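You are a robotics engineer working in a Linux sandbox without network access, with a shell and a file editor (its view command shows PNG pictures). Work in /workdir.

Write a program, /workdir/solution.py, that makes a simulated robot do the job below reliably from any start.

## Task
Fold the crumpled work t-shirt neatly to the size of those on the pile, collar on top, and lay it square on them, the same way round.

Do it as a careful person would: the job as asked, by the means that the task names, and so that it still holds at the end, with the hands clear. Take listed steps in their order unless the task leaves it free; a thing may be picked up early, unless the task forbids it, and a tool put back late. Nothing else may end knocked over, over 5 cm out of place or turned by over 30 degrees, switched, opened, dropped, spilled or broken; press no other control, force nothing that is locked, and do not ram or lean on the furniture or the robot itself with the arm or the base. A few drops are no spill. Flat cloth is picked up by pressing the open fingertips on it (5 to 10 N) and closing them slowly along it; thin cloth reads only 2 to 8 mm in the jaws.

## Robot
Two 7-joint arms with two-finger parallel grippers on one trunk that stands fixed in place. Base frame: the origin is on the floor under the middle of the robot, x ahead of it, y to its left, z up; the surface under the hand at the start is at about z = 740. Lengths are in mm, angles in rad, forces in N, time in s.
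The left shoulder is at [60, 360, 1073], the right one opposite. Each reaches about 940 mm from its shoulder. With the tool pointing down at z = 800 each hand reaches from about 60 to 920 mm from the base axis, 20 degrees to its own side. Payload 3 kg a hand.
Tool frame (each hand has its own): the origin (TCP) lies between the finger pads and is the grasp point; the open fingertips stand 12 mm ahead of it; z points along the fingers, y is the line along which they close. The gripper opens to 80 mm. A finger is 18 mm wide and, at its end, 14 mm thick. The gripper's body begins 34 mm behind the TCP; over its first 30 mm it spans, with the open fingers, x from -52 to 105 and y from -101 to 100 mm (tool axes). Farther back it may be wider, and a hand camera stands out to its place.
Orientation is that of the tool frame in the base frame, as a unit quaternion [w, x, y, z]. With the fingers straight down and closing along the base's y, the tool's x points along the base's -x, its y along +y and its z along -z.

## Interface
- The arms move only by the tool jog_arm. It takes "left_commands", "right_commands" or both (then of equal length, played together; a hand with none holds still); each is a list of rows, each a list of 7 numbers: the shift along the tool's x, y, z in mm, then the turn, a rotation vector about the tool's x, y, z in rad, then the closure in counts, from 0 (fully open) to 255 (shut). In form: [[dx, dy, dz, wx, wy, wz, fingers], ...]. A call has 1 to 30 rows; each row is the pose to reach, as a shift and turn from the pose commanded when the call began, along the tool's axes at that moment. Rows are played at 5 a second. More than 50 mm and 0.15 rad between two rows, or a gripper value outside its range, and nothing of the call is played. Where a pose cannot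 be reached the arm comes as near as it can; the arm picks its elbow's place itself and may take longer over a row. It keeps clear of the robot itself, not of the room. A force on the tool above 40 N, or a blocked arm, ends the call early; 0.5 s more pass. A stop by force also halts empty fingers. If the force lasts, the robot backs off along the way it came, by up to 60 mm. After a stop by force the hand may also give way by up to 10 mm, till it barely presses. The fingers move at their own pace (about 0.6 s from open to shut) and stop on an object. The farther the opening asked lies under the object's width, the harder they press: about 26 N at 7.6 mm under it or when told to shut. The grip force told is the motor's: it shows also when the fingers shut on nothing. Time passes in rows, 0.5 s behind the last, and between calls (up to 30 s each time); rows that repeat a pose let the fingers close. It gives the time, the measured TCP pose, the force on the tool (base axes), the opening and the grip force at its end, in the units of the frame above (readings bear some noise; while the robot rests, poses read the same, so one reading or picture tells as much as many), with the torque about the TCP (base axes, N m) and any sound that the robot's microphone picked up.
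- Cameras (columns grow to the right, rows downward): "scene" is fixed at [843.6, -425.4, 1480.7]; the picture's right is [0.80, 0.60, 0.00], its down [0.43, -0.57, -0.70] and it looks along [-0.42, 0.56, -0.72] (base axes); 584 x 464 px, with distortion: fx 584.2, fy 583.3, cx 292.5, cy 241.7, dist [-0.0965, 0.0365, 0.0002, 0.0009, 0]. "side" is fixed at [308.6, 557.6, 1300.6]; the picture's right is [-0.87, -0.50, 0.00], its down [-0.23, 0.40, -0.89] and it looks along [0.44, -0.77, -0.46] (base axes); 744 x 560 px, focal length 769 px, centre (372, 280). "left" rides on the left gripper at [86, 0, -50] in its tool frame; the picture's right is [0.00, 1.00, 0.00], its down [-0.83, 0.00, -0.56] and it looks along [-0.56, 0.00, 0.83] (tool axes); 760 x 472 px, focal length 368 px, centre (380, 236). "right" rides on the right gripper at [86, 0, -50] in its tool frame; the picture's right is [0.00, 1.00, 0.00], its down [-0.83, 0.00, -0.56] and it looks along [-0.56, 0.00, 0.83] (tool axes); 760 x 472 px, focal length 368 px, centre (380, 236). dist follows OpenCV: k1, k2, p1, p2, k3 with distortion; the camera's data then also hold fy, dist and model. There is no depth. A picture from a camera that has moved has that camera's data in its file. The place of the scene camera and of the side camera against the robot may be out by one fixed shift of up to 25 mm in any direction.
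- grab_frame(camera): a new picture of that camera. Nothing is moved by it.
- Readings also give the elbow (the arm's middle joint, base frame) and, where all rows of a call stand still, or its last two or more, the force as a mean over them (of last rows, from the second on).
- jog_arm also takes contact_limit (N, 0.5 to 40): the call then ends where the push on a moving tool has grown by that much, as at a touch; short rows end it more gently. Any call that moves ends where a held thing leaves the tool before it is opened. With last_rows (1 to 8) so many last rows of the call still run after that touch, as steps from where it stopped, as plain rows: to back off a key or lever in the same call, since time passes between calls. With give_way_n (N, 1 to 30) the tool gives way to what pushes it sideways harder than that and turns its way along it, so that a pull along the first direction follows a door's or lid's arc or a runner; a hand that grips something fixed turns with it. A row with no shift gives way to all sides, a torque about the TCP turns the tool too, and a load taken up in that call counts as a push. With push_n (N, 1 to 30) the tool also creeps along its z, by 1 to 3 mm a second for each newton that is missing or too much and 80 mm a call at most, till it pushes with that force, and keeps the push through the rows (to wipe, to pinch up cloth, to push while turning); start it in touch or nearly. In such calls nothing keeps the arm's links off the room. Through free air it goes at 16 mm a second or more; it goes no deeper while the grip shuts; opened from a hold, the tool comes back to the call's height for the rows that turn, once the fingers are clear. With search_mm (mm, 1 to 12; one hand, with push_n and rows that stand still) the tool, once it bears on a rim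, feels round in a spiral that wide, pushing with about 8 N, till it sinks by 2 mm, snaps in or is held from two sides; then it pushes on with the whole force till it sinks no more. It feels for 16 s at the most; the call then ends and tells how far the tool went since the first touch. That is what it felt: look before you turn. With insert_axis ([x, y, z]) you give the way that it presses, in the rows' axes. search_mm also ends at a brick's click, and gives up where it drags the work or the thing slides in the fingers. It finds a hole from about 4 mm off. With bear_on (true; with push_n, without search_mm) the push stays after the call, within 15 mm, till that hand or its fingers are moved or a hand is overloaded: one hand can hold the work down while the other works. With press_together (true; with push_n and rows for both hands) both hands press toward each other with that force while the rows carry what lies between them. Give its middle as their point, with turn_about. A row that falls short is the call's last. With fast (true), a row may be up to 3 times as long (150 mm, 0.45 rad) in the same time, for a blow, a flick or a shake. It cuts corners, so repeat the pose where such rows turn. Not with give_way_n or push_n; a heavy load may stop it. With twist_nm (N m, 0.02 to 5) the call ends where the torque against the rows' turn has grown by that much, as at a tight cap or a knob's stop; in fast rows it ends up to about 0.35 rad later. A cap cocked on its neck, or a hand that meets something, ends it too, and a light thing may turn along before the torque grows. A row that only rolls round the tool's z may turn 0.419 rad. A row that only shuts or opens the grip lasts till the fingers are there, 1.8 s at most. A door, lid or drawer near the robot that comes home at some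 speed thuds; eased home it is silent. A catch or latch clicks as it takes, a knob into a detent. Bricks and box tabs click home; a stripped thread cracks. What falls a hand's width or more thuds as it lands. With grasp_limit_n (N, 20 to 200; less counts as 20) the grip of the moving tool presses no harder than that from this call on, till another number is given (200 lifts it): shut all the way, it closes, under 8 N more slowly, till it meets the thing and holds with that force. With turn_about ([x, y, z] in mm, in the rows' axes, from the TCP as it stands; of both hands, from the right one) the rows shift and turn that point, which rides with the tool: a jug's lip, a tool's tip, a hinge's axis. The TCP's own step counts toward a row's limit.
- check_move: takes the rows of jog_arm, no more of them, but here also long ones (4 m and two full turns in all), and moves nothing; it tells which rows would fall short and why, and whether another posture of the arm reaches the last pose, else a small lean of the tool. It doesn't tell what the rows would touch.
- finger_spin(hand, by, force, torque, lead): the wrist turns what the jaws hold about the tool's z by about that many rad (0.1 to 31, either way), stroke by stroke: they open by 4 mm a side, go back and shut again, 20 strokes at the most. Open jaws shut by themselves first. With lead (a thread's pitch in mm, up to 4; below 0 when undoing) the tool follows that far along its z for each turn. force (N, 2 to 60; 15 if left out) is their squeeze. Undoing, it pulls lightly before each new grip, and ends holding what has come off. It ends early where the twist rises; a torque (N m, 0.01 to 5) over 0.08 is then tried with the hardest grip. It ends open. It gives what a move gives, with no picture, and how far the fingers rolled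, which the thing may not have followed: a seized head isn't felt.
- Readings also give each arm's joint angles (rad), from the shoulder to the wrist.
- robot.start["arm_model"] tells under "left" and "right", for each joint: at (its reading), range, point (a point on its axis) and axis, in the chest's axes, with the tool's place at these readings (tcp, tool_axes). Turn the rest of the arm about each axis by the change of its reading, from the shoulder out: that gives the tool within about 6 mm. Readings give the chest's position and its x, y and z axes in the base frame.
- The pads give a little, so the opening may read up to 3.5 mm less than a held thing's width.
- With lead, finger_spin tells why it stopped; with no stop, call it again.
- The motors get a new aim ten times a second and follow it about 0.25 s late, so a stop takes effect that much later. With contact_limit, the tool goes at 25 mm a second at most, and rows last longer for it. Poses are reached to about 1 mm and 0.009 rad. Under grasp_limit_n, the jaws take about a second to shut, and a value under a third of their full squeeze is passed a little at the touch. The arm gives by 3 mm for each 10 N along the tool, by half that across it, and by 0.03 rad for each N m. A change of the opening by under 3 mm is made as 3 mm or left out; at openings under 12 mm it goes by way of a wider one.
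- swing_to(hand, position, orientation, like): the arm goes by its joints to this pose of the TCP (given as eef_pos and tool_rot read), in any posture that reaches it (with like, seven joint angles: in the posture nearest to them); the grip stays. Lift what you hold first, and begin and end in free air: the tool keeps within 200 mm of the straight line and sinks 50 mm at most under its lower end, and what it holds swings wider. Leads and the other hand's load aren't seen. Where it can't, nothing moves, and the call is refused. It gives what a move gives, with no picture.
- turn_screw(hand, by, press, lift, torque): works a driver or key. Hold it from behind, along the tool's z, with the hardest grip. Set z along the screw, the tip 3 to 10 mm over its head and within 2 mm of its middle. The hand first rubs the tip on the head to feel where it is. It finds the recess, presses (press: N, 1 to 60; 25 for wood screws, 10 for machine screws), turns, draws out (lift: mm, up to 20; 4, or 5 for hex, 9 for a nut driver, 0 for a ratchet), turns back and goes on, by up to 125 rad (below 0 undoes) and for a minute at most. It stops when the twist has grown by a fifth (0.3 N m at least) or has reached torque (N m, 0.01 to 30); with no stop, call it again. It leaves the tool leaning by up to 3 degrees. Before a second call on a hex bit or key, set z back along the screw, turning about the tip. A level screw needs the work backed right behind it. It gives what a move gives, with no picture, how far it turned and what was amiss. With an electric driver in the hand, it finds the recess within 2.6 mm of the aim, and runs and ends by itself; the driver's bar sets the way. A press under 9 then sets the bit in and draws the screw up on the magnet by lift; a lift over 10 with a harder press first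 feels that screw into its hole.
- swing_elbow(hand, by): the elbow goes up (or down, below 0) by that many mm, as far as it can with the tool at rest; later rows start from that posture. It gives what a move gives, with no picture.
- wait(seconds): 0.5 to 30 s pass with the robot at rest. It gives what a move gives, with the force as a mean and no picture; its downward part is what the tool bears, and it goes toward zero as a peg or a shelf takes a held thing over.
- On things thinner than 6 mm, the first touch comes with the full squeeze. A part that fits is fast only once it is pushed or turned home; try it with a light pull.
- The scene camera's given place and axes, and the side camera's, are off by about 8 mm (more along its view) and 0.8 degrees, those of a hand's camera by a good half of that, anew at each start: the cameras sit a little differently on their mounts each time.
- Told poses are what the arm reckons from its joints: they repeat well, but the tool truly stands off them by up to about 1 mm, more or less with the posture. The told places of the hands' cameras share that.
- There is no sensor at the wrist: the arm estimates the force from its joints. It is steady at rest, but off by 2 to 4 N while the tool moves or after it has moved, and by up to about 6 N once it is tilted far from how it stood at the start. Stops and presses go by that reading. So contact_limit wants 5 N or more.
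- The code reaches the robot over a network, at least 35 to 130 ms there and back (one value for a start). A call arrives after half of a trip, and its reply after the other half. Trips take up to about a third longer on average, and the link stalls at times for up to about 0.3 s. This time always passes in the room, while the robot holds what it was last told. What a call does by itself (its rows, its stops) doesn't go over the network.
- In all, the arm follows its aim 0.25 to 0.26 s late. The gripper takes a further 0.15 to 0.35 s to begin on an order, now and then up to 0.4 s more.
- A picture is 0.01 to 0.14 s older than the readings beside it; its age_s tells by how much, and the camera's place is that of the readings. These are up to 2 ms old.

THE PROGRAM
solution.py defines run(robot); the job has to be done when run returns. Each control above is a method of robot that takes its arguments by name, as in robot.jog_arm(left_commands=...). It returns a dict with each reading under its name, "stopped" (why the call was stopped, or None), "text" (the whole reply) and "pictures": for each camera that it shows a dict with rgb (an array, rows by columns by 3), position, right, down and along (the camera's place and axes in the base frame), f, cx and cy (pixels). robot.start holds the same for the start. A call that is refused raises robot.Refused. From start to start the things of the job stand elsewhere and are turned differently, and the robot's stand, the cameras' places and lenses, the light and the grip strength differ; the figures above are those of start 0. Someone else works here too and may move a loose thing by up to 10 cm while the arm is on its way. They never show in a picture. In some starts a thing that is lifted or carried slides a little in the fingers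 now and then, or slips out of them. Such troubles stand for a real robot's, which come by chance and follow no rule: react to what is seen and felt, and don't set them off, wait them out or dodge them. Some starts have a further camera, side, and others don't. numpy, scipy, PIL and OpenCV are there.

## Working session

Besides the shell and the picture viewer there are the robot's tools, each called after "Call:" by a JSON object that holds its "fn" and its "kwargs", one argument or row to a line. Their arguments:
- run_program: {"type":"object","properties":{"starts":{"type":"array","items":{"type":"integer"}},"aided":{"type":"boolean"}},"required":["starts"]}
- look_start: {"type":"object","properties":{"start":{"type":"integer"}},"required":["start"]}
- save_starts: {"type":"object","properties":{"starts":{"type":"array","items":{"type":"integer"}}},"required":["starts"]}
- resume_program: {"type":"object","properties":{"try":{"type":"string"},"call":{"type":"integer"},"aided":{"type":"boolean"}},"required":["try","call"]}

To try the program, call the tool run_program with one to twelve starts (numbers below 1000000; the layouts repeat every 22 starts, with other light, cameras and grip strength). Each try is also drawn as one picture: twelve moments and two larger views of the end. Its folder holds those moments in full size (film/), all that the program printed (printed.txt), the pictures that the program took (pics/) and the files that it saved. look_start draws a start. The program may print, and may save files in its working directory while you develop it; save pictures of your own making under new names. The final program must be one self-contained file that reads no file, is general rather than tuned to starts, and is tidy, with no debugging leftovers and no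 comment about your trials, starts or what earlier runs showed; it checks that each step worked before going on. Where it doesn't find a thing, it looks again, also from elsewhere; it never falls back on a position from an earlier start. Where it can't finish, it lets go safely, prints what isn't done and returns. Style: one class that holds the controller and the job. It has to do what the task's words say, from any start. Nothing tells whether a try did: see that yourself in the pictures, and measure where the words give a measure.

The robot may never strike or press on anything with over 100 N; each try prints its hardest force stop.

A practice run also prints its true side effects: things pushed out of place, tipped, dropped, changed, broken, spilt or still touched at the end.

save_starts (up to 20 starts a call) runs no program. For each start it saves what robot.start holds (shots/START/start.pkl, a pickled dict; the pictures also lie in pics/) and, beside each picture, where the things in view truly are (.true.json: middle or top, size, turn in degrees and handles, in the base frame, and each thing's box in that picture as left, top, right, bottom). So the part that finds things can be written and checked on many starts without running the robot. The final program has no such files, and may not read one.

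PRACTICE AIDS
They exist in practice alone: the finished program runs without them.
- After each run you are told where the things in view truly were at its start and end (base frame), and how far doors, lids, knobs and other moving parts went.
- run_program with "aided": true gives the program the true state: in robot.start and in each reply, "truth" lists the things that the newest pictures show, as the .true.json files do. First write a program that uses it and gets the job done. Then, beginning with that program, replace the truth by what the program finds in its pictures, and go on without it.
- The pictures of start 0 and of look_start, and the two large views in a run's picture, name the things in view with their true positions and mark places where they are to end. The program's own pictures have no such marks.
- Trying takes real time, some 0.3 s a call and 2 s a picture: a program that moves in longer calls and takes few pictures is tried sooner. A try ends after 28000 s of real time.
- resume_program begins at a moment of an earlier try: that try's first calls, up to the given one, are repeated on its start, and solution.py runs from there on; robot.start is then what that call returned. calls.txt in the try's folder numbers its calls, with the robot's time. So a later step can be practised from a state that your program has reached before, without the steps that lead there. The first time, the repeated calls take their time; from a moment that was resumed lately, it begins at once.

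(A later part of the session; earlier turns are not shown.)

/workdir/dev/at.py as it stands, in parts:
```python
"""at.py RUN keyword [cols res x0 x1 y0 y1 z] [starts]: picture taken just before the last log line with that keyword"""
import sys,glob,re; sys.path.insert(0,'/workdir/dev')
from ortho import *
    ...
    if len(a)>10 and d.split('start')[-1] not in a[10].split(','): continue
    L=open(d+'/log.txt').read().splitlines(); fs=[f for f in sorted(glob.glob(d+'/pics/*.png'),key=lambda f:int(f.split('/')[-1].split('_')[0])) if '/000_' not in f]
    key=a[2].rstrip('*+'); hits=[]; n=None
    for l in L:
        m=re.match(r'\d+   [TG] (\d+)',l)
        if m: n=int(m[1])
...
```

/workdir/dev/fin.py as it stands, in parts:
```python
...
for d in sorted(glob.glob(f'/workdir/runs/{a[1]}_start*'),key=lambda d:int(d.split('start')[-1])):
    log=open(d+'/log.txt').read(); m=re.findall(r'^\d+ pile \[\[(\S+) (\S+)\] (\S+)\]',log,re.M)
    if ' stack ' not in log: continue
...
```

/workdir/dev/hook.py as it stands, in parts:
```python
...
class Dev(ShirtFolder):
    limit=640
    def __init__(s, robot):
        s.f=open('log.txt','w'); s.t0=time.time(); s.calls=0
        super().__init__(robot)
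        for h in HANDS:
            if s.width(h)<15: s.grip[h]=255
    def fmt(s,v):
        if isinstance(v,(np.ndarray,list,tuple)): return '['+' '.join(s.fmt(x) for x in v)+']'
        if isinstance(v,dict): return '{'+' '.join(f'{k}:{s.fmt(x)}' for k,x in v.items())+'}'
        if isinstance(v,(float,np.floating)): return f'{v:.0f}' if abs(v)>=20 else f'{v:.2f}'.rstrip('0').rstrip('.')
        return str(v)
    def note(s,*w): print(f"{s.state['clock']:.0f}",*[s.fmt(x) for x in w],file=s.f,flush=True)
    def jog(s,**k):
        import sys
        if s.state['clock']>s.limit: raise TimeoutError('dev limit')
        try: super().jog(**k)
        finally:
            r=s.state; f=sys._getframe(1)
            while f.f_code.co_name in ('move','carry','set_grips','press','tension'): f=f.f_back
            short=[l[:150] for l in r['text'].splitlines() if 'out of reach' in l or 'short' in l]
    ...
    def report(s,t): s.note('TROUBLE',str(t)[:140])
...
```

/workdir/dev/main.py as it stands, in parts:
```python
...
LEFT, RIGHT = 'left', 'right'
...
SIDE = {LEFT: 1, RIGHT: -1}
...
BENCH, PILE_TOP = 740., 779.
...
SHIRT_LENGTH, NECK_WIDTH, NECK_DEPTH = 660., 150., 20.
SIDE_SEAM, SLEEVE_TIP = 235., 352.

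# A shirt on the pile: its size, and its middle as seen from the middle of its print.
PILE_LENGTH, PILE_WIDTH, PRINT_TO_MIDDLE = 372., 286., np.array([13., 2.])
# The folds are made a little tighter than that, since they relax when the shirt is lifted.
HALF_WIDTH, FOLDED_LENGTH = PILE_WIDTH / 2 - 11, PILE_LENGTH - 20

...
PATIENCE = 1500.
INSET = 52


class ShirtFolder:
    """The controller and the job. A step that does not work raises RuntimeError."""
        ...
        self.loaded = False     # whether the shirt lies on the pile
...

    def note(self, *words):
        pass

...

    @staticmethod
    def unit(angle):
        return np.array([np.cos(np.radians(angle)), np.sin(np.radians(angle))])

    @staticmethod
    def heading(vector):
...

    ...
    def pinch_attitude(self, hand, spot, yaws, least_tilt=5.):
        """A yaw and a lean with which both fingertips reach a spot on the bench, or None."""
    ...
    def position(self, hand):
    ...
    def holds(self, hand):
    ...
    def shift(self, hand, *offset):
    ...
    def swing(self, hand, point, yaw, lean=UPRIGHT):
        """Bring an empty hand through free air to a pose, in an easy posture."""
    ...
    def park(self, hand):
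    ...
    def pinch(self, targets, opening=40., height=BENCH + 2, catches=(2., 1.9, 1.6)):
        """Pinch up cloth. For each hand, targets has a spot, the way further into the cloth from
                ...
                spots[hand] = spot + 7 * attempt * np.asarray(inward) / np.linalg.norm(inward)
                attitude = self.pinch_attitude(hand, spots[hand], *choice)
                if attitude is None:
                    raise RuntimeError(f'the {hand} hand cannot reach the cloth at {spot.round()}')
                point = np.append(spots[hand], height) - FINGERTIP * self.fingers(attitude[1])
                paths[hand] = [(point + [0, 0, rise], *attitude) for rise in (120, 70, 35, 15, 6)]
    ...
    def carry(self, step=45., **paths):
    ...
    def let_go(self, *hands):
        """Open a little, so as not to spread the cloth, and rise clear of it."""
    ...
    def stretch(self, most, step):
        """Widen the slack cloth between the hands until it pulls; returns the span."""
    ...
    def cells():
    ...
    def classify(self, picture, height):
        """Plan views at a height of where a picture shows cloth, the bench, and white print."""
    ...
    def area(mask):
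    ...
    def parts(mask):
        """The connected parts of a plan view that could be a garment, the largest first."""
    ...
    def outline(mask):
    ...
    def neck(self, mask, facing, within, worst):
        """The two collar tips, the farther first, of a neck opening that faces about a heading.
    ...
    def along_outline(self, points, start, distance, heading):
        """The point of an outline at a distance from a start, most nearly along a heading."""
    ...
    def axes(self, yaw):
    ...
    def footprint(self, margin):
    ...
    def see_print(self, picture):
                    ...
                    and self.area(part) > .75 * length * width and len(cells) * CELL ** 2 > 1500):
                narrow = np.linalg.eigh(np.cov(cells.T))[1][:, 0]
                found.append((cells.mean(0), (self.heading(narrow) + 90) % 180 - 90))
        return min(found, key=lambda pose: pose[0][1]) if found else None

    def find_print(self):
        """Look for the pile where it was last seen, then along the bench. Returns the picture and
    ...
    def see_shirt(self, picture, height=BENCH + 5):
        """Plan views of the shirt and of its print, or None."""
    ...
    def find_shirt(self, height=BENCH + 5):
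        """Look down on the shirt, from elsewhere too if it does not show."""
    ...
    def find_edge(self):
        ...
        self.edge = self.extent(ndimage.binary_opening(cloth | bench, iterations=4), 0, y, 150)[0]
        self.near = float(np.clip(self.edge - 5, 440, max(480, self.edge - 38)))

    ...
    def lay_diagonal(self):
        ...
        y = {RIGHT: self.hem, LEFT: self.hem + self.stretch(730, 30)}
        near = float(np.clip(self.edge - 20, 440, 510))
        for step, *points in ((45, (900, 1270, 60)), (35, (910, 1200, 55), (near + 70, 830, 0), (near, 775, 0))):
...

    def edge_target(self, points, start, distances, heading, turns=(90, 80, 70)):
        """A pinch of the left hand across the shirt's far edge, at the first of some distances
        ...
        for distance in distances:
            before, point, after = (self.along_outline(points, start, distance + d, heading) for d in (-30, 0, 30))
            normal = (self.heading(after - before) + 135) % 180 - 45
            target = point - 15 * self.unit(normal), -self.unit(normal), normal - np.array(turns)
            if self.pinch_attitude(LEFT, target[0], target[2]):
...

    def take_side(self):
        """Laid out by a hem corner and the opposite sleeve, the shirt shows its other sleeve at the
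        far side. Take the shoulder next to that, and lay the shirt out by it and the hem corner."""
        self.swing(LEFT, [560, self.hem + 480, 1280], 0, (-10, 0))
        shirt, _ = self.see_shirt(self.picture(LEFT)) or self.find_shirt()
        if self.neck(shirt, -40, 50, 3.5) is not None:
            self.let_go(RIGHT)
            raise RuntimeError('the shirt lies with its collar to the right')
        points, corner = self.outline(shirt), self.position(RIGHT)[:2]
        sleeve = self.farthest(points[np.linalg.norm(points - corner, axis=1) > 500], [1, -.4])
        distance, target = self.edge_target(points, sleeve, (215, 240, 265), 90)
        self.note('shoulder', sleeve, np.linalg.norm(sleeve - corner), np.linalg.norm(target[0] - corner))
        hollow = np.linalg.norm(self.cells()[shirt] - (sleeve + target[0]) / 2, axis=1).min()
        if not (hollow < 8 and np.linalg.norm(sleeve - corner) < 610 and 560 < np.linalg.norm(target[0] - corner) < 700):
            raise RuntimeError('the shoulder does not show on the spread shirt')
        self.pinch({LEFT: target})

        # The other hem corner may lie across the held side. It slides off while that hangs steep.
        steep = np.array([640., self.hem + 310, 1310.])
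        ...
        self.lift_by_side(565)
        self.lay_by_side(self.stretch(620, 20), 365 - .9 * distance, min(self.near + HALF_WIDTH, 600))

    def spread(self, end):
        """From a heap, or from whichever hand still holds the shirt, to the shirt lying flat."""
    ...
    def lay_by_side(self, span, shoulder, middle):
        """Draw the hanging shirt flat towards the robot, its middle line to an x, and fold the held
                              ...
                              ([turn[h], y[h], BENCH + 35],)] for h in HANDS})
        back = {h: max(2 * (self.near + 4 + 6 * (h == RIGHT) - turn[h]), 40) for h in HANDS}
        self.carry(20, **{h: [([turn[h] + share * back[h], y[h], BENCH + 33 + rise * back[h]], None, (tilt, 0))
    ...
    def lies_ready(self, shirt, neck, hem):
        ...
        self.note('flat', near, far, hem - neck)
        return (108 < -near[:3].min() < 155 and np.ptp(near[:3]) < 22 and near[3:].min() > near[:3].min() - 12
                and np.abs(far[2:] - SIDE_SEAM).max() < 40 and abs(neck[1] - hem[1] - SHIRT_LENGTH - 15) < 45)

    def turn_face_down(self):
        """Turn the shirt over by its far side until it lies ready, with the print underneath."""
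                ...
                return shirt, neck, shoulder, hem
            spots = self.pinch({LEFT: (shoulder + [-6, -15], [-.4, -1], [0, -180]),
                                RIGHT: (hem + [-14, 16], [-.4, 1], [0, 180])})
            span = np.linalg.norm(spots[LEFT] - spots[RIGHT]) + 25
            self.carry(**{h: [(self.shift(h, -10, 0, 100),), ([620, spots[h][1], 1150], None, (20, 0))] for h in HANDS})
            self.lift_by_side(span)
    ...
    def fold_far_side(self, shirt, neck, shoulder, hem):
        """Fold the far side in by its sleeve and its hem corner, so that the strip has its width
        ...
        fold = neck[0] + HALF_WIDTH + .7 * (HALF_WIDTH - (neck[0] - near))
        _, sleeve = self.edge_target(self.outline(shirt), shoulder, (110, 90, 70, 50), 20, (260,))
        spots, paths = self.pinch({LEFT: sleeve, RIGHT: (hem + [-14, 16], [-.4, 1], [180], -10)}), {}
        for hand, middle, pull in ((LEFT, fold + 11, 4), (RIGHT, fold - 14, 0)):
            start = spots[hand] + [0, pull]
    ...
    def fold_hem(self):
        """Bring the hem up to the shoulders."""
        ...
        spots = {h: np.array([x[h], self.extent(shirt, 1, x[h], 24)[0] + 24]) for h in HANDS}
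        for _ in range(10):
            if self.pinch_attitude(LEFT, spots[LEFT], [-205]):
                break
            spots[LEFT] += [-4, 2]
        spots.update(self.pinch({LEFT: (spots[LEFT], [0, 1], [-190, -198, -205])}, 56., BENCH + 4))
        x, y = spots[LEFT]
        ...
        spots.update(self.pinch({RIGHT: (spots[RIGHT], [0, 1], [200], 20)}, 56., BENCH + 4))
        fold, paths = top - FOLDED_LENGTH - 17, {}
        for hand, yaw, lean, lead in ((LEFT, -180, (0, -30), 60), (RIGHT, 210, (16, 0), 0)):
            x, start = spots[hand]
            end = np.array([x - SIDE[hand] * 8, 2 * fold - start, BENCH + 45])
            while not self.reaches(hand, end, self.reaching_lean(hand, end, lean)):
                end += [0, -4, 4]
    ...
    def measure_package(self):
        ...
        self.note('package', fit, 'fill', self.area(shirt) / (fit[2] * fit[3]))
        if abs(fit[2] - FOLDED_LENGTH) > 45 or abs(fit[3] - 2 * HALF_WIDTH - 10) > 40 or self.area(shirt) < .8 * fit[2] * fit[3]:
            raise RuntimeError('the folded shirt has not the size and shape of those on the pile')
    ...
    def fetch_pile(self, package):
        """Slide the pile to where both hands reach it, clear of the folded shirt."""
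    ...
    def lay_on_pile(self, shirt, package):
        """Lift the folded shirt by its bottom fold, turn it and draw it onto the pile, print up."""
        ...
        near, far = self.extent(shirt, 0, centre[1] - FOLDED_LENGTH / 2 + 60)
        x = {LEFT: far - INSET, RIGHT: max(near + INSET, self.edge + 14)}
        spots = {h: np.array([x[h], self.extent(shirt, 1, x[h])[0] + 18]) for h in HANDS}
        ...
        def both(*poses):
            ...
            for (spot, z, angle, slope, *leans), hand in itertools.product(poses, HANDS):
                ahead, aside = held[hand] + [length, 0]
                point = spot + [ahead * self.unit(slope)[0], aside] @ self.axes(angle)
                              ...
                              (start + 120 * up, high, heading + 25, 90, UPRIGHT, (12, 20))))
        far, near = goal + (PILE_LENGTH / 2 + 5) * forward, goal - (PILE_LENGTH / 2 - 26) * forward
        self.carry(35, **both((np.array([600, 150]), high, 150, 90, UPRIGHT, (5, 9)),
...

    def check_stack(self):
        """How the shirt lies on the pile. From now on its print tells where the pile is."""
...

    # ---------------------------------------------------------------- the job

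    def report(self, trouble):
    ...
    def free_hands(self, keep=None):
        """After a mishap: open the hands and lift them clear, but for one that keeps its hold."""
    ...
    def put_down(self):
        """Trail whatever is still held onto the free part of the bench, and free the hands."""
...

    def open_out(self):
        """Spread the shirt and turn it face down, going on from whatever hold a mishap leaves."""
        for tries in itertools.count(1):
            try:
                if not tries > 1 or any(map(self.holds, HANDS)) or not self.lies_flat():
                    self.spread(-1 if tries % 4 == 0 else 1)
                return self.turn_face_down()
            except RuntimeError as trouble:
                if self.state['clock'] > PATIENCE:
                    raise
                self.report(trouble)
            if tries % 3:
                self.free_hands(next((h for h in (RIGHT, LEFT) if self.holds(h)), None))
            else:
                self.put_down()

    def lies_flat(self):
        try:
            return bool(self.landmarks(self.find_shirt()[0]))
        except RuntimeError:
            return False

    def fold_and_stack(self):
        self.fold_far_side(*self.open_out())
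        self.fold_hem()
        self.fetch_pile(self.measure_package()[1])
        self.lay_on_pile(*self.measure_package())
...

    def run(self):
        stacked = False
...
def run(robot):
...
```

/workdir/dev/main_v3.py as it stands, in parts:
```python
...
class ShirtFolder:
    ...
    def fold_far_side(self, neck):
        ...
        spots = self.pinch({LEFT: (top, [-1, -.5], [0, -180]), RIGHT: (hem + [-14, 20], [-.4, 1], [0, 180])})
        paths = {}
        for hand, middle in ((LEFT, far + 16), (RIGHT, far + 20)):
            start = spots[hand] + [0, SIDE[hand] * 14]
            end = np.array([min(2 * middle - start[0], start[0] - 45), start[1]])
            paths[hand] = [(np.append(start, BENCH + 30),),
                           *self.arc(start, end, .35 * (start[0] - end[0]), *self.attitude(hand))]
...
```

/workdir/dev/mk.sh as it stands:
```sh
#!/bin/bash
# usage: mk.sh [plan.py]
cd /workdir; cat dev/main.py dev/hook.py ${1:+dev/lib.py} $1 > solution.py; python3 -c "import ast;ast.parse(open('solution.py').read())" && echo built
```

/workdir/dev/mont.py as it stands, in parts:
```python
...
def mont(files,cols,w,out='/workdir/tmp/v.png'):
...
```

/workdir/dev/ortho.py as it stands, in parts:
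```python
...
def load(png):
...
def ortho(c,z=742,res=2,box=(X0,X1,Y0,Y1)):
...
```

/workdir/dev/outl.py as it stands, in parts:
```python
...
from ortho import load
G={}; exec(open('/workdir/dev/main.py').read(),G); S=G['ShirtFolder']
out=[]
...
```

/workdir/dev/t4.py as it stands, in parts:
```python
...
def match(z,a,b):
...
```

View /workdir/tmp/v.png

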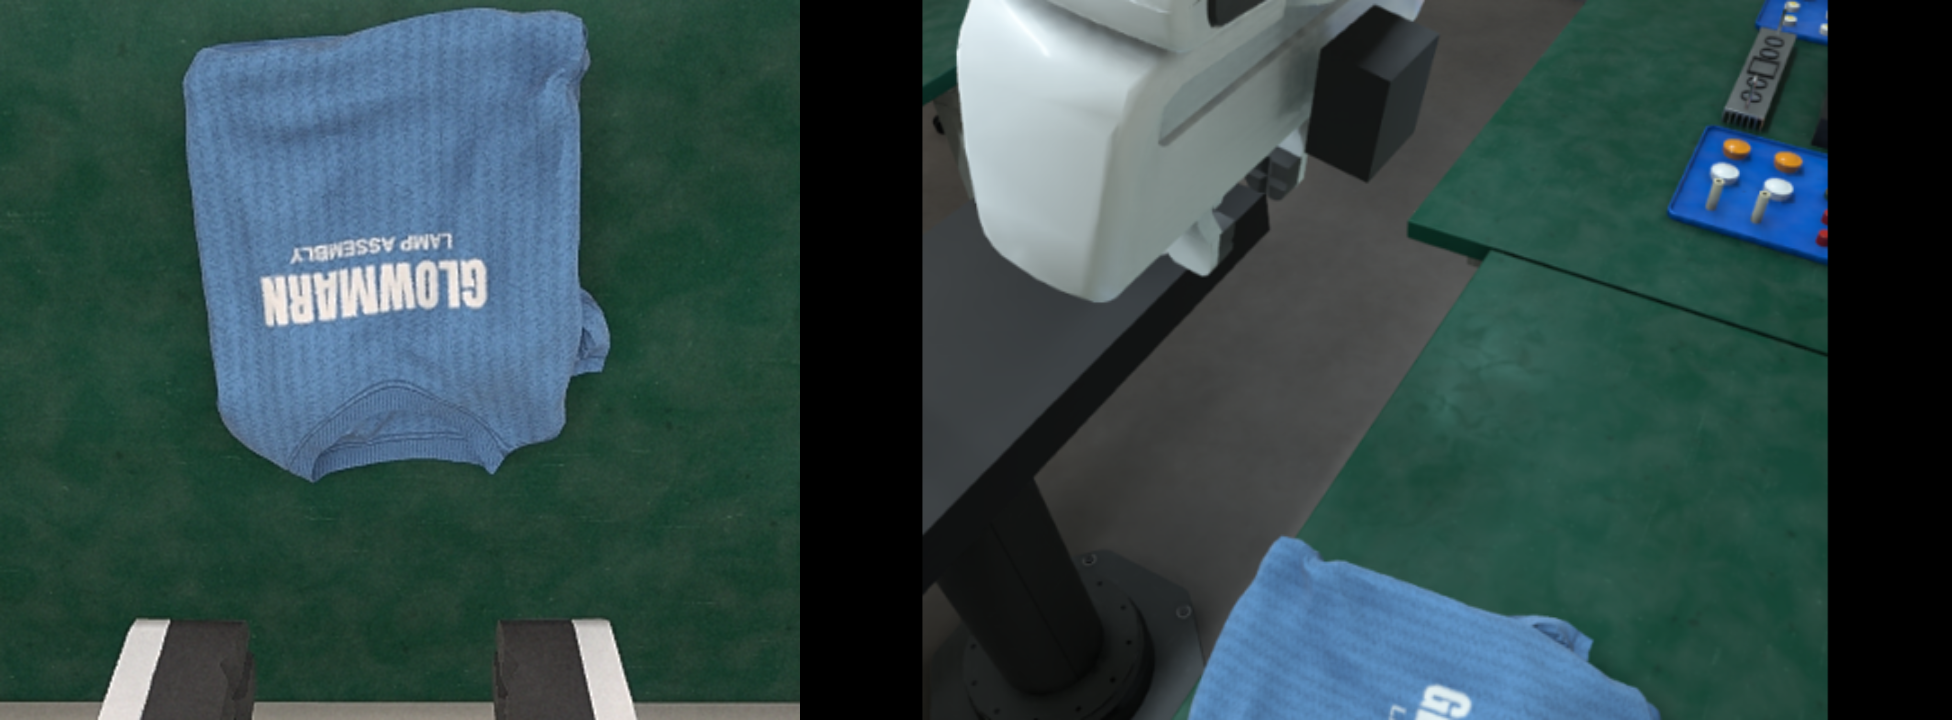

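```bash
cd /workdir; cp dev/main.py dev/main_v8a.py; python3 - <<'E'
import re
p='/workdir/dev/main.py'; s=open(p).read()
def rep(a,b,n=1):
    global s
    assert s.count(a)==n,(s.count(a),a)
    s=s.replace(a,b)
rep("""SIDE_SEAM, SLEEVE_TIP = 235., 352.
""","""SIDE_SEAM, SIDE_LENGTH = 235., 618.
""")
rep("HALF_WIDTH, FOLDED_LENGTH = PILE_WIDTH / 2 - 11, PILE_LENGTH - 20","HALF_WIDTH, FOLDED_LENGTH = PILE_WIDTH / 2 - 8, PILE_LENGTH - 18")
rep("INSET = 52\n","")
rep("""        there, and the choice of attitudes. A hand that catches too little tries again further in.\"\"\"""",
"""        there, and the choice of attitudes. A spot out of reach is moved towards the robot, and a
        hand that catches too little tries again further in. Returns the spots that were pinched.\"\"\"""")
rep("""                attitude = self.pinch_attitude(hand, spots[hand], *choice)
                if attitude is None:
                    raise RuntimeError(f'the {hand} hand cannot reach the cloth at {spot.round()}')
""","""                while (attitude := self.pinch_attitude(hand, spots[hand], *choice)) is None:
                    spots[hand] -= [3, 0]
                    if spots[hand][0] < spot[0] - 50:
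                        raise RuntimeError(f'the {hand} hand cannot reach the cloth at {spot.round()}')
""")
rep("float(np.clip(self.edge - 5, 440, max(480, self.edge - 38)))","float(np.clip(self.edge - 10, 440, 545))")
rep("near = float(np.clip(self.edge - 20, 440, 510))","near = float(np.clip(self.edge - 60, 440, 500))")
rep("def edge_target(self, points, start, distances, heading, turns=(90, 80, 70)):","def edge_target(self, points, start, distances, heading, turns):")
a=s.index("    def take_side(self):"); b=s.index("        # The other hem corner may lie across")
s=s[:a]+'''    def take_side(self):
        """Laid out by a hem corner and the opposite sleeve, the shirt shows its neck and a shoulder
        at the far side. Take that shoulder, and lay the shirt out by it and the hem corner."""
        self.swing(LEFT, [560, self.hem + 480, 1280], 0, (-10, 0))
        shirt, _ = self.see_shirt(self.picture(LEFT)) or self.find_shirt()
        tips = self.neck(shirt, 55, 40, 5.)
        if tips is None:
            if self.neck(shirt, -40, 50, 3.5) is not None:
                self.let_go(RIGHT)
            raise RuntimeError('the neck does not show at the left of the spread shirt')
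        distance, target = self.edge_target(self.outline(shirt), tips[0], (115, 100, 85), -65, (90, 75, 60, 45, 30))
        self.note('shoulder', tips, np.linalg.norm(target[0] - self.position(RIGHT)[:2]))
        if abs(np.linalg.norm(target[0] - self.position(RIGHT)[:2]) - SIDE_LENGTH) > 60:
            raise RuntimeError('the right hand does not hold a hem corner')
        self.pinch({LEFT: target})

'''+s[b:]
rep("self.lay_by_side(self.stretch(620, 20), 365 - .9 * distance, min(self.near + HALF_WIDTH, 600))",
    "self.lay_by_side(self.stretch(SIDE_LENGTH, 20), NECK_WIDTH / 2 + .9 * distance, min(self.near + HALF_WIDTH, 600))")
rep("max(2 * (self.near + 4 + 6 * (h == RIGHT) - turn[h]), 40)","max(2 * (self.near + 9 + 3 * (h == RIGHT) - turn[h]), 40)")
rep("""        return (108 < -near[:3].min() < 155 and np.ptp(near[:3]) < 22 and near[3:].min() > near[:3].min() - 12
                and np.abs(far[2:] - SIDE_SEAM).max() < 40 and abs(neck[1] - hem[1] - SHIRT_LENGTH - 15) < 45)""",
"""        return (abs(near[:3].min() + HALF_WIDTH) < 21 and np.ptp(near[:3]) < 22 and near[3:].min() > near[:3].min() - 12
                and np.abs(far[2:] - SIDE_SEAM - 17).max() < 36 and abs(neck[1] - hem[1] - SHIRT_LENGTH - 15) < 45)""")
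rep("""            spots = self.pinch({LEFT: (shoulder + [-6, -15], [-.4, -1], [0, -180]),
                                RIGHT: (hem + [-14, 16], [-.4, 1], [0, 180])})
            span = np.linalg.norm(spots[LEFT] - spots[RIGHT]) + 25
""","""            if turns == 5:
                break
            spots = self.pinch({LEFT: (shoulder + [-6, -15], [-.4, -1], [0, -180]),
                                RIGHT: (hem + [-14, 16], [-.4, 1], [0, 180, 195])})
            span = SIDE_LENGTH + (spots[LEFT] - shoulder)[1] - (spots[RIGHT] - hem)[1] + 31
            span = max(span, np.linalg.norm(spots[LEFT] - spots[RIGHT]) + 10)
""")
rep("""        _, sleeve = self.edge_target(self.outline(shirt), shoulder, (110, 90, 70, 50), 20, (260,))
        spots, paths = self.pinch({LEFT: sleeve, RIGHT: (hem + [-14, 16], [-.4, 1], [180], -10)}), {}
""","""        _, sleeve = self.edge_target(self.outline(shirt), shoulder, (110, 95, 80, 65, 50), 20, (260, 245, 232))
        spots, paths = self.pinch({LEFT: sleeve, RIGHT: (hem + [-14, 16], [-.4, 1], [180, 195], -10)}), {}
""")
rep("""        for _ in range(10):
            if self.pinch_attitude(LEFT, spots[LEFT], [-205]):
                break
            spots[LEFT] += [-4, 2]
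""","")
rep("""        fold, paths = top - FOLDED_LENGTH - 17, {}
        for hand, yaw, lean, lead in ((LEFT, -180, (0, -30), 60), (RIGHT, 210, (16, 0), 0)):
            x, start = spots[hand]
            end = np.array([x - SIDE[hand] * 8, 2 * fold - start, BENCH + 45])
""","""        paths = {}
        for hand, yaw, lean, lead, inward, short in ((LEFT, -180, (0, -30), 60, 15, 17), (RIGHT, 210, (16, 0), 0, 0, 33)):
            (x, start), fold = spots[hand], top - FOLDED_LENGTH - short
            end = np.array([x - inward, 2 * fold - start, BENCH + 45])
""")
rep("if abs(fit[2] - FOLDED_LENGTH) > 45 or abs(fit[3] - 2 * HALF_WIDTH - 10) > 40 or self.area(shirt) < .8 * fit[2] * fit[3]:",
    "if abs(fit[2] - FOLDED_LENGTH - 6) > 25 or abs(fit[3] - 2 * HALF_WIDTH - 6) > 24 or self.area(shirt) < .87 * fit[2] * fit[3]:")
rep("x = {LEFT: far - INSET, RIGHT: max(near + INSET, self.edge + 14)}","x = {LEFT: far - 50, RIGHT: near + 50}")
rep("ahead, aside = held[hand] + [length, 0]","ahead, aside = (held[hand] + [length, 0]) * [.5, 1]")
rep("far, near = goal + (PILE_LENGTH / 2 + 5) * forward, goal - (PILE_LENGTH / 2 - 26) * forward",
    "far, near = goal + (PILE_LENGTH / 2 + 5) * forward, goal - (PILE_LENGTH / 2 - 30) * forward")
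a=s.index("    def check_stack(self):"); b=s.index("    # ---------------------------------------------------------------- the job")
s=s[:a]+'''    def lies_square(self):
        """Whether the shirt lies square on the pile, with nothing sticking out. From now on its
        print tells where the pile is."""
        picture, middle, yaw = self.find_print()
        self.mark = self.axes(yaw) @ (self.pile[0] - middle), self.pile[1] - yaw
        cloth = self.classify(picture, PILE_TOP + 12)[0]
        stack = max(self.parts(cloth), key=lambda part: (part & self.footprint(0)).sum())
        local = (self.outline(stack) - self.pile[0]) @ self.axes(self.pile[1]).T
        half, over, pokes = np.array([PILE_LENGTH, PILE_WIDTH]) / 2, [], []
        for axis, sign in itertools.product((0, 1), (-1, 1)):
            beyond = sign * local[:, axis] - half[axis]
            over.append(beyond.max())
            pokes.append(beyond.max() - np.median(beyond[(beyond > -60) & (np.abs(local[:, 1 - axis]) < half[1 - axis] - 30)]))
        self.note('stack', self.mark, 'over', over, 'pokes', pokes)
        return max(over) < 24 and max(pokes) < 22 and abs(self.mark[1]) < 10

    def take_off_pile(self):
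        """Take the shirt off the pile again by its near left corner, for a fresh start."""
        forward, left = self.axes(self.pile[1])
        spot = self.pile[0] - (PILE_LENGTH / 2 - 45) * forward + (PILE_WIDTH / 2 - 45) * left
        self.park(RIGHT)
        self.pinch({LEFT: (spot, forward - left, [-90, -135], 0)}, 50., PILE_TOP + 12)
        self.loaded, self.mark = False, (PRINT_TO_MIDDLE, 0.)
        self.carry(left=[(self.shift(LEFT, 40, 0, 150),), ([600, spot[1] + 150, 1400], -90, (40, 0))])

'''+s[b:]
a=s.index("    def open_out(self):"); b=s.index("    def run(self):")
s=s[:a]+'''    def open_out(self):
        """Spread the shirt and turn it face down, going on from whatever hold a mishap leaves."""
        for tries in itertools.count(1):
            try:
                self.spread(-1 if tries % 4 == 0 else 1)
                return self.turn_face_down()
            except RuntimeError as trouble:
                if self.state['clock'] > PATIENCE:
                    raise
                self.report(trouble)
            if tries % 3:
                self.free_hands(next((h for h in (RIGHT, LEFT) if self.holds(h)), None))
            else:
                self.put_down()

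    def fold_and_stack(self):
        self.fold_far_side(*self.open_out())
        self.fold_hem()
        self.fetch_pile(self.measure_package()[1])
        self.lay_on_pile(*self.measure_package())
        if not self.lies_square():
            if self.state['clock'] < PATIENCE:
                self.take_off_pile()
            raise RuntimeError('the shirt does not lie square on the pile')

'''+s[b:]
open(p,'w').write(s)
E
grep -n "SLEEVE_TIP\|check_stack" dev/main.py; cat > dev/t7.py <<'E'
import sys,glob,re; sys.path.insert(0,'/workdir/dev')
from ortho import *
import main as M
f=M.ShirtFolder.__new__(M.ShirtFolder); out=[]
f.note=lambda *w: out.append(w)
for d in sorted(glob.glob('/workdir/runs/06[0-9]_start*')+glob.glob('/workdir/runs/071_start*')):
    try: L=open(d+'/log.txt').read().splitlines()
    except: continue
    fs=[x for x in sorted(glob.glob(d+'/pics/*.png'),key=lambda f:int(f.split('/')[-1].split('_')[0])) if '/000_' not in x]
    n=None; r=None
    for l in L:
        m=re.match(r'\d+   [TG] (\d+)',l)
        if m: n=int(m[1])
        m=re.search(r' r:\[(\S+) (\S+) ',l)
        if m: r=np.array([float(m[1]),float(m[2])])
        m=re.match(r'\d+ pile \[\[(\S+) (\S+)\] (\S+)\]',l)
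        if m: f.pile=np.array([float(m[1]),float(m[2])]),float(m[3])
        if re.match(r'\d+ shoulder',l) and n and n<=len(fs):
            p=load(fs[n-1]); 
            if 'rgb' not in p: print(p.keys())
            seen=f.see_shirt(p)
            if seen is None: continue
            out.clear(); tips=f.neck(seen[0],55,40,9.); sc=out[0][1][0]
            if tips is None: print(d[-11:],l[:5],'none'); continue
            dist,t=f.edge_target(f.outline(seen[0]),tips[0],(115,100,85),-65,(90,75,60,45,30))
            print(d[-11:],l[:5],round(sc,1),np.round(tips).tolist(),dist,t[0].round(),round(np.linalg.norm(t[0]-r)),f.pinch_attitude('left',t[0],t[2]) and round(f.pinch_attitude('left',t[0],t[2])[0]),round(t[2][0]))
E
sed -n 1,30p dev/ortho.py; python3 dev/t7.py
```

```text
import cv2,numpy as np,json,pickle
X0,X1,Y0,Y1=200,1350,-900,900
def load(png):
    c=json.load(open(png[:-4]+'.json')); c={k:(np.array(v) if isinstance(v,list) else v) for k,v in c.items()}
    c['rgb']=cv2.imread(png)[:,:,::-1]; return c
def project(c,P):
    d=P-c['position']; z=d@c['along']; x=d@c['right']/z; y=d@c['down']/z
    ok=z>10
    if 'dist' in c:
        k1,k2,p1,p2,k3=c['dist']; r=x*x+y*y; s=1+k1*r+k2*r*r+k3*r**3
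        ok&=r<1
        x,y=x*s+2*p1*x*y+p2*(r+2*x*x),y*s+p1*(r+2*y*y)+2*p2*x*y
    return np.where(ok,c['f']*x+c['cx'],-99),np.where(ok,c.get('fy',c['f'])*y+c['cy'],-99)
def ortho(c,z=742,res=2,box=(X0,X1,Y0,Y1)):
    xs=np.arange(box[1],box[0],-res); ys=np.arange(box[3],box[2],-res)
    P=np.stack(list(np.meshgrid(xs,ys,indexing='ij'))+[np.full((len(xs),len(ys)),z)],-1).astype(float)
    u,v=project(c,P)
    return cv2.remap(np.ascontiguousarray(c['rgb']),(u-.5).astype('f4'),(v-.5).astype('f4'),cv2.INTER_LINEAR)
def grid(im,res=2,box=(X0,X1,Y0,Y1),step=100):
    im=im.copy(); o=im.copy()
    for x in range(int(np.ceil(box[0]/step))*step,int(box[1]),step):
        r=int((box[1]-x)/res); cv2.line(o,(0,r),(im.shape[1],r),(255,255,0),1); cv2.putText(im,str(x),(2,r-2),0,.35,(255,255,0))
    for y in range(int(np.ceil(box[2]/step))*step,int(box[3]),step):
        r=int((box[3]-y)/res); cv2.line(o,(r,0),(r,im.shape[0]),(255,255,0),1); cv2.putText(im,str(y),(r+2,10),0,.35,(255,255,0))
    return cv2.addWeighted(im,.8,o,.2,0)
066_start22 162 s 1.6 [[912.0, 461.0], [816.0, 564.0]] 85 [903. 376.] 617 None -90
066_start22 323 s 5.4 [[650.0, 623.0], [508.0, 679.0]] 115 [741. 571.] 688 -79 -79
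066_start24 158 s 1.2 [[874.0, 363.0], [768.0, 476.0]] 115 [891. 248.] 616 -28 -73
066_start27 122 s 0.9 [[844.0, 341.0], [734.0, 446.0]] 115 [873. 226.] 605 -50 -65
066_start27 338 s 5.4 [[710.0, 435.0], [598.0, 542.0]] 115 [754. 326.] 610 -60 -60
066_start28 130 s 4.5 [[846.0, 519.0], [738.0, 601.0]] 115 [878. 407.] 620 -39 -69
066_start28 405 s 0.8 [[911.0, 472.0], [811.0, 586.0]] 85 [916. 383.] 627 None -72
066_start29 214 s 1.4 [[792.0, 415.0], [674.0, 514.0]] 115 [826. 303.] 633 -61 -61
066_start29 415 s 5.9 [[784.0, 405.0], [670.0, 482.0]] 115 [846. 309.] 650 -64 -64
066_start30 124 s 1.0 [[884.0, 359.0], [770.0, 463.0]] 85 [901. 273.] 633 -10 -70
066_start32 533 s 4.3 [[755.0, 502.0], [645.0, 634.0]] 115 [771. 390.] 553 -88 -88
066_start33 743 s 3.6 [[822.0, 407.0], [700.0, 507.0]] 115 [852. 293.] 613 -63 -63
066_start36 124 s 5.9 [[894.0, 519.0], [756.0, 616.0]] 85 [898. 430.] 617 -16 -76
066_start37 175 s 1.2 [[928.0, 450.0], [825.0, 566.0]] 85 [934. 362.] 628 None -74
066_start37 327 s 1.4 [[851.0, 506.0], [736.0, 610.0]] 115 [891. 395.] 621 -33 -63
066_start37 557 s 4.1 [[940.0, 448.0], [828.0, 564.0]] 85 [921. 363.] 614 None -93
066_start40 129 s 0.7 [[764.0, 402.0], [642.0, 496.0]] 115 [811. 294.] 617 -58 -58
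066_start40 215 s 1.5 [[858.0, 356.0], [750.0, 468.0]] 115 [872. 241.] 617 -62 -77
066_start40 473 s 3.6 [[824.0, 370.0], [708.0, 478.0]] 115 [851. 256.] 613 -67 -67
066_start40 550 s 1.5 [[766.0, 405.0], [644.0, 499.0]] 115 [804. 293.] 611 -60 -60
066_start40 687 s 2.0 [[829.0, 356.0], [720.0, 468.0]] 115 [855. 241.] 605 -70 -70
066_start41 126 s 1.6 [[826.0, 376.0], [712.0, 484.0]] 115 [859. 264.] 614 -66 -66
066_start41 671 s 1.4 [[858.0, 373.0], [748.0, 484.0]] 115 [880. 257.] 625 -41 -71
071_start44 121 s 2.7 [[916.0, 363.0], [812.0, 476.0]] 85 [909. 277.] 616 None -86
071_start44 178 s 0.9 [[900.0, 376.0], [796.0, 488.0]] 100 [898. 275.] 610 -26 -86
071_start46 122 s 0.9 [[822.0, 390.0], [709.0, 494.0]] 115 [856. 278.] 619 -66 -66
071_start47 135 s 0.7 [[758.0, 430.0], [638.0, 521.0]] 115 [804. 320.] 620 -58 -58
071_start48 125 s 1.3 [[854.0, 374.0], [749.0, 492.0]] 115 [875. 260.] 590 -61 -76
071_start50 130 s 8.1 [[899.0, 354.0], [819.0, 498.0]] 85 [918. 269.] 567 None -71
071_start50 324 s none
071_start50 478 s none
071_start50 533 s 5.7 [[936.0, 418.0], [835.0, 540.0]] 85 [917. 332.] 610 None -89
071_start50 638 s none
071_start51 134 s 2.2 [[770.0, 426.0], [648.0, 520.0]] 115 [810. 315.] 633 -60 -60
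071_start53 117 s 0.9 [[770.0, 445.0], [646.0, 534.0]] 115 [817. 336.] 628 -57 -57
071_start55 117 s 0.6 [[766.0, 435.0], [644.0, 525.0]] 115 [812. 326.] 611 -58 -58
071_start58 127 s 0.9 [[906.0, 365.0], [803.0, 478.0]] 85 [905. 276.] 615 None -75
071_start58 186 s 1.1 [[897.0, 380.0], [789.0, 490.0]] 85 [906. 292.] 625 None -75
071_start58 246 s 1.4 [[896.0, 387.0], [782.0, 494.0]] 85 [903. 301.] 631 None -79
071_start58 358 s 1.5 [[856.0, 413.0], [742.0, 517.0]] 115 [887. 299.] 619 -49 -64
071_start59 122 s 1.1 [[870.0, 372.0], [762.0, 483.0]] 115 [879. 256.] 599 -52 -82
071_start63 125 s 1.4 [[828.0, 377.0], [714.0, 483.0]] 115 [860. 264.] 613 -65 -65
071_start64 126 s 1.0 [[860.0, 352.0], [754.0, 466.0]] 115 [875. 237.] 602 -48 -78
```

```bash
cd /workdir; cat > dev/t8.py <<'E'
import sys,glob,re; sys.path.insert(0,'/workdir/dev')
from ortho import *
from mont import mont
import main as M
f=M.ShirtFolder.__new__(M.ShirtFolder); out=[]; ims=[]
f.note=lambda *w: out.append(w)
for d in sorted(glob.glob('/workdir/runs/06[0-9]_start*')+glob.glob('/workdir/runs/071_start*')):
    try: L=open(d+'/log.txt').read().splitlines()
    except: continue
    fs=[x for x in sorted(glob.glob(d+'/pics/*.png'),key=lambda f:int(f.split('/')[-1].split('_')[0])) if '/000_' not in x]
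    n=None; r=None
    for l in L:
        m=re.match(r'\d+   [TG] (\d+)',l)
        if m: n=int(m[1])
        m=re.match(r'\d+ pile \[\[(\S+) (\S+)\] (\S+)\]',l)
        if m: f.pile=np.array([float(m[1]),float(m[2])]),float(m[3])
        if re.match(r'\d+ shoulder',l) and n and n<=len(fs):
            p=load(fs[n-1]); seen=f.see_shirt(p)
            out.clear(); tips=f.neck(seen[0],55,40,9.); sc=out[0][1][0]
            if sc<3.4: continue
            box=(420,1000,-200,750); res=2.4
            im=ortho(p,745,res,box)[:,:,::-1].copy()
            px=lambda q:(int((box[3]-q[1])/res),int((box[1]-q[0])/res))
            for q in f.outline(seen[0]): cv2.circle(im,px(q),0,(0,255,255))
            for q in tips or []: cv2.circle(im,px(q),4,(0,0,255),1)
            cv2.putText(im,f'{d[-11:]} {l[:4]} {sc:.1f}',(5,15),0,.5,(255,255,255)); ims.append(im)
mont(ims,5,ims[0].shape[1])
E
python3 dev/t8.py
```

```text
(no output)
```

View /workdir/tmp/v.png

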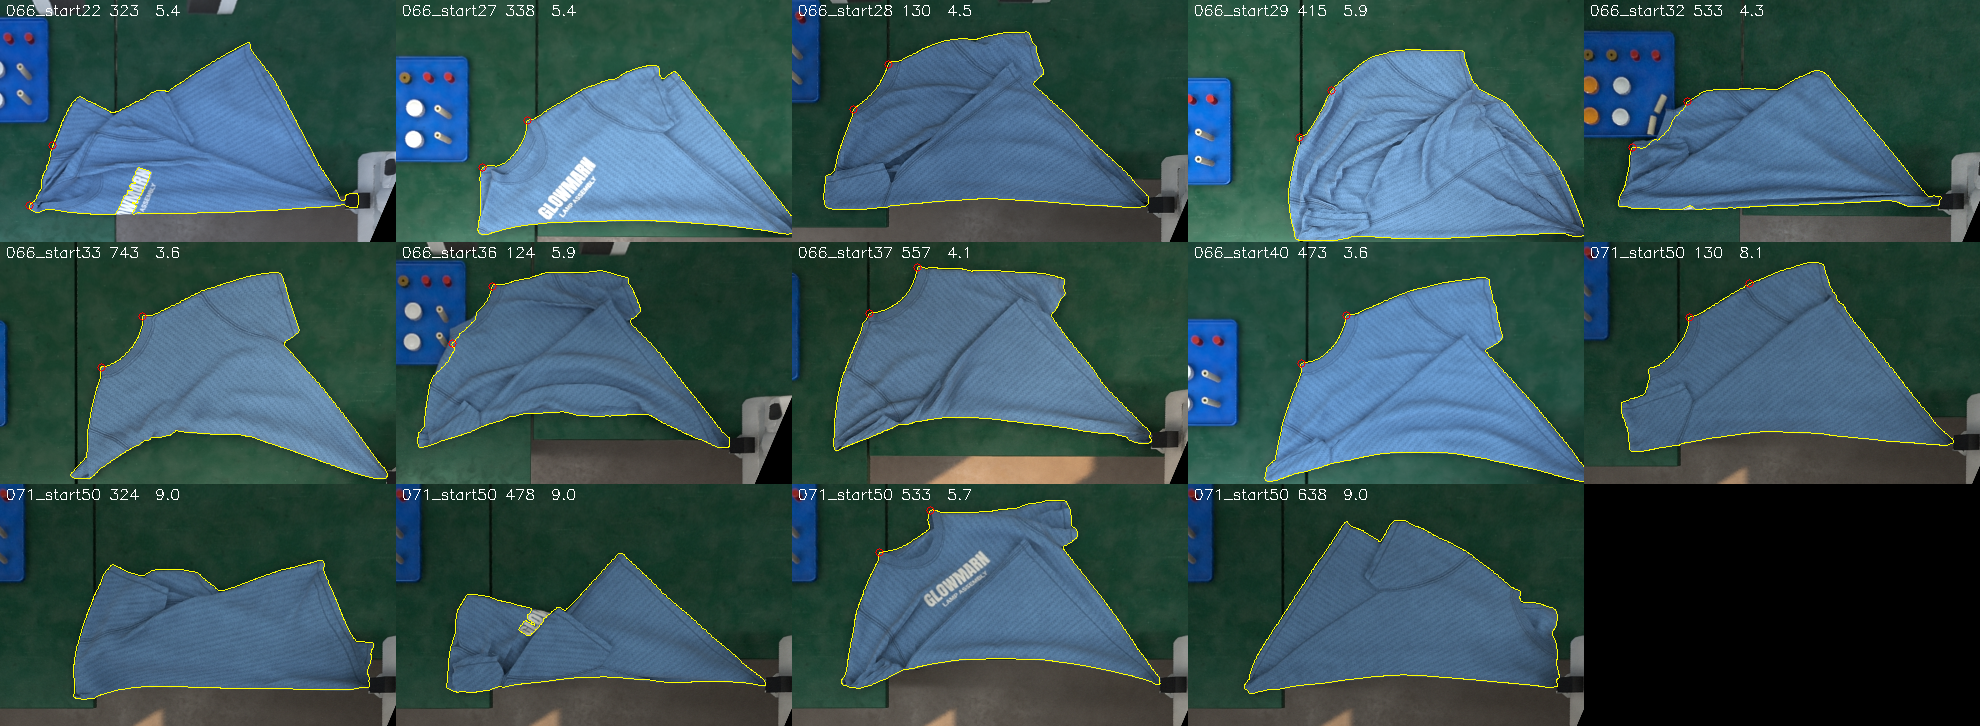

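```bash
cd /workdir; python3 - <<'E'
p='/workdir/dev/main.py'; s=open(p).read()
def rep(a,b,n=1):
    global s
    assert s.count(a)==n,(s.count(a),a)
    s=s.replace(a,b)
rep("""            before, point, after = (self.along_outline(points, start, distance + d, heading) for d in (-30, 0, 30))
            normal = (self.heading(after - before) + 135) % 180 - 45
""","""            point = self.along_outline(points, start, distance, heading)
            normal = (self.across(points[np.linalg.norm(points - point, axis=1) < 30]) + 45) % 180 - 45
""")
rep("""                narrow = np.linalg.eigh(np.cov(cells.T))[1][:, 0]
                found.append((cells.mean(0), (self.heading(narrow) + 90) % 180 - 90))
""","""                found.append((cells.mean(0), (self.across(cells) + 90) % 180 - 90))
""")
rep('''    @staticmethod
    def tool(yaw, lean):''','''    def across(self, points):
        """The heading, or its opposite, in which some points spread least."""
        return self.heading(np.linalg.eigh(np.cov(points.T))[1][:, 0])

    @staticmethod
    def tool(yaw, lean):''')
a=s.index("    def take_side(self):"); b=s.index("        # The other hem corner may lie across")
s=s[:a]+'''    def take_side(self):
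        """Laid out by a hem corner and the opposite sleeve, the shirt has a shoulder at its far
        edge, a side's length from that corner. Take it, and lay the shirt out by that side."""
        self.swing(LEFT, [560, self.hem + 480, 1280], 0, (-10, 0))
        shirt, _ = self.see_shirt(self.picture(LEFT)) or self.find_shirt()
        if self.neck(shirt, -40, 50, 3.5) is not None:
            self.let_go(RIGHT)
            raise RuntimeError('the shirt lies with its collar to the right')
        points, corner = self.outline(shirt), self.position(RIGHT)[:2]
        distance, target = self.edge_target(points, corner, (622, 632, 642), 0, (90, 75, 60, 45, 30))
        bearings = [self.heading(self.along_outline(points, corner, d, 0) - corner) for d in (570, 622)]
        self.note('shoulder', bearings)
        if not bearings[0] + 2 < bearings[1] < 59:
            raise RuntimeError('the shoulder does not show on the spread shirt')
        self.pinch({LEFT: target})

'''+s[b:]
rep("NECK_WIDTH / 2 + .9 * distance,","185 - 2 * (distance - 622),")
open(p,'w').write(s)
s=open('/workdir/dev/t7.py').read()
a=s.index("            out.clear(); tips")
s=s[:a]+'''            tips=f.neck(seen[0],55,40,6.); P=f.outline(seen[0])
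            try:
                dist,t=f.edge_target(P,r,(622,632,642),0,(90,75,60,45,30))
                b=[round(f.heading(f.along_outline(P,r,k,0)-r)) for k in (570,622)]
            except RuntimeError: print(d[-11:],l[:5],'shape'); continue
            print(d[-11:],l[:5],b,b[0]+2<b[1]<59,dist,t[0].round(),'from tip',tips and round(np.linalg.norm(t[0]-tips[0])),f.pinch_attitude('left',t[0],t[2]) and round(f.pinch_attitude('left',t[0],t[2])[0]),round(t[2][0]))
'''
open('/workdir/dev/t7.py','w').write(s)
E
python3 dev/t7.py
```

```text
066_start22 162 s [44, 49] True 642 [903. 394.] from tip 68 None -90
066_start22 323 s [66, 69] False 622 [727. 509.] from tip 138 -116 -116
066_start24 158 s [35, 44] True 622 [896. 230.] from tip 135 -14 -74
066_start27 122 s [33, 44] True 622 [872. 228.] from tip 117 -51 -66
066_start27 338 s [50, 58] True 622 [757. 320.] from tip 124 -60 -60
066_start28 130 s [47, 51] True 622 [886. 386.] from tip 139 -44 -74
066_start28 405 s [39, 46] True 642 [916. 383.] from tip 89 None -72
066_start29 214 s [37, 47] True 622 [850. 250.] from tip 176 -73 -73
066_start29 415 s [39, 45] True 622 [864. 238.] from tip 185 -68 -83
066_start30 124 s [37, 44] True 642 [903. 264.] from tip 98 None -73
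066_start32 533 s [61, 64] False 622 [766. 455.] from tip 48 -71 -71
066_start33 743 s [33, 45] True 622 [862. 274.] from tip 139 -65 -65
066_start36 124 s [43, 49] True 632 [897. 433.] from tip 87 -17 -77
066_start37 175 s [38, 44] True 642 [934. 360.] from tip 90 None -73
066_start37 327 s [40, 49] True 622 [905. 364.] from tip 151 -8 -68
066_start37 557 s [43, 47] True 642 [921. 391.] from tip 60 None -93
066_start40 129 s [39, 50] True 622 [826. 269.] from tip 147 -62 -62
066_start40 215 s [36, 43] True 622 [875. 224.] from tip 133 -51 -81
066_start40 473 s [36, 46] True 622 [857. 242.] from tip 132 -68 -68
066_start40 550 s [41, 52] True 622 [809. 283.] from tip 130 -60 -60
066_start40 687 s [36, 46] True 622 [854. 245.] from tip 114 -70 -70
066_start41 126 s [34, 45] True 622 [867. 244.] from tip 138 -53 -68
066_start41 671 s [35, 42] True 622 [888. 224.] from tip 152 -37 -82
071_start44 121 s [43, 48] True 642 [909. 295.] from tip 68 None -87
071_start44 178 s [44, 49] True 622 [898. 275.] from tip 101 -26 -86
071_start46 122 s [41, 48] True 622 [865. 253.] from tip 143 -56 -71
071_start47 135 s [44, 53] True 622 [822. 291.] from tip 153 -62 -62
071_start48 125 s [40, 48] True 622 [864. 293.] from tip 82 -71 -71
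071_start50 130 s [41, 52] True 622 [882. 353.] from tip None -47 -62
071_start50 324 s [60, 64] False 622 [771. 439.] from tip None -108 -108
071_start50 478 s [74, 71] False 622 [697. 468.] from tip None -105 -105
071_start50 533 s [41, 47] True 642 [917. 360.] from tip 61 None -90
071_start50 638 s [50, 51] False 622 [887. 364.] from tip None -38 -98
071_start51 134 s [37, 49] True 622 [837. 260.] from tip 178 -68 -68
071_start53 117 s [38, 48] True 622 [839. 291.] from tip 169 -71 -71
071_start55 117 s [39, 51] True 622 [819. 314.] from tip 132 -59 -59
071_start58 127 s [40, 48] True 642 [899. 298.] from tip 67 -15 -75
071_start58 186 s [39, 48] True 642 [905. 296.] from tip 84 None -75
071_start58 246 s [42, 48] True 642 [905. 297.] from tip 90 None -80
071_start58 358 s [42, 50] True 622 [899. 274.] from tip 145 -23 -68
071_start59 122 s [39, 46] True 622 [877. 270.] from tip 102 -51 -81
071_start63 125 s [35, 45] True 622 [867. 248.] from tip 135 -68 -68
071_start64 126 s [41, 47] True 622 [872. 246.] from tip 106 -61 -76
```

```bash
cd /workdir; sed -i 's/(622, 632, 642), 0/(630, 640, 650), 0/; s/185 - 2 \* (distance - 622)/180 - 2 * (distance - 630)/' dev/main.py; grep -n "630" dev/main.py; sed -i 's/limit=640/limit=600/' dev/hook.py; cp dev/main.py dev/main_v8.py; dev/mk.sh; python3 -m pyflakes dev/main.py 2>/dev/null
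```

```text
586:        distance, target = self.edge_target(points, corner, (630, 640, 650), 0, (90, 75, 60, 45, 30))
599:        self.lay_by_side(self.stretch(SIDE_LENGTH, 20), 180 - 2 * (distance - 630), min(self.near + HALF_WIDTH, 600))
built
```

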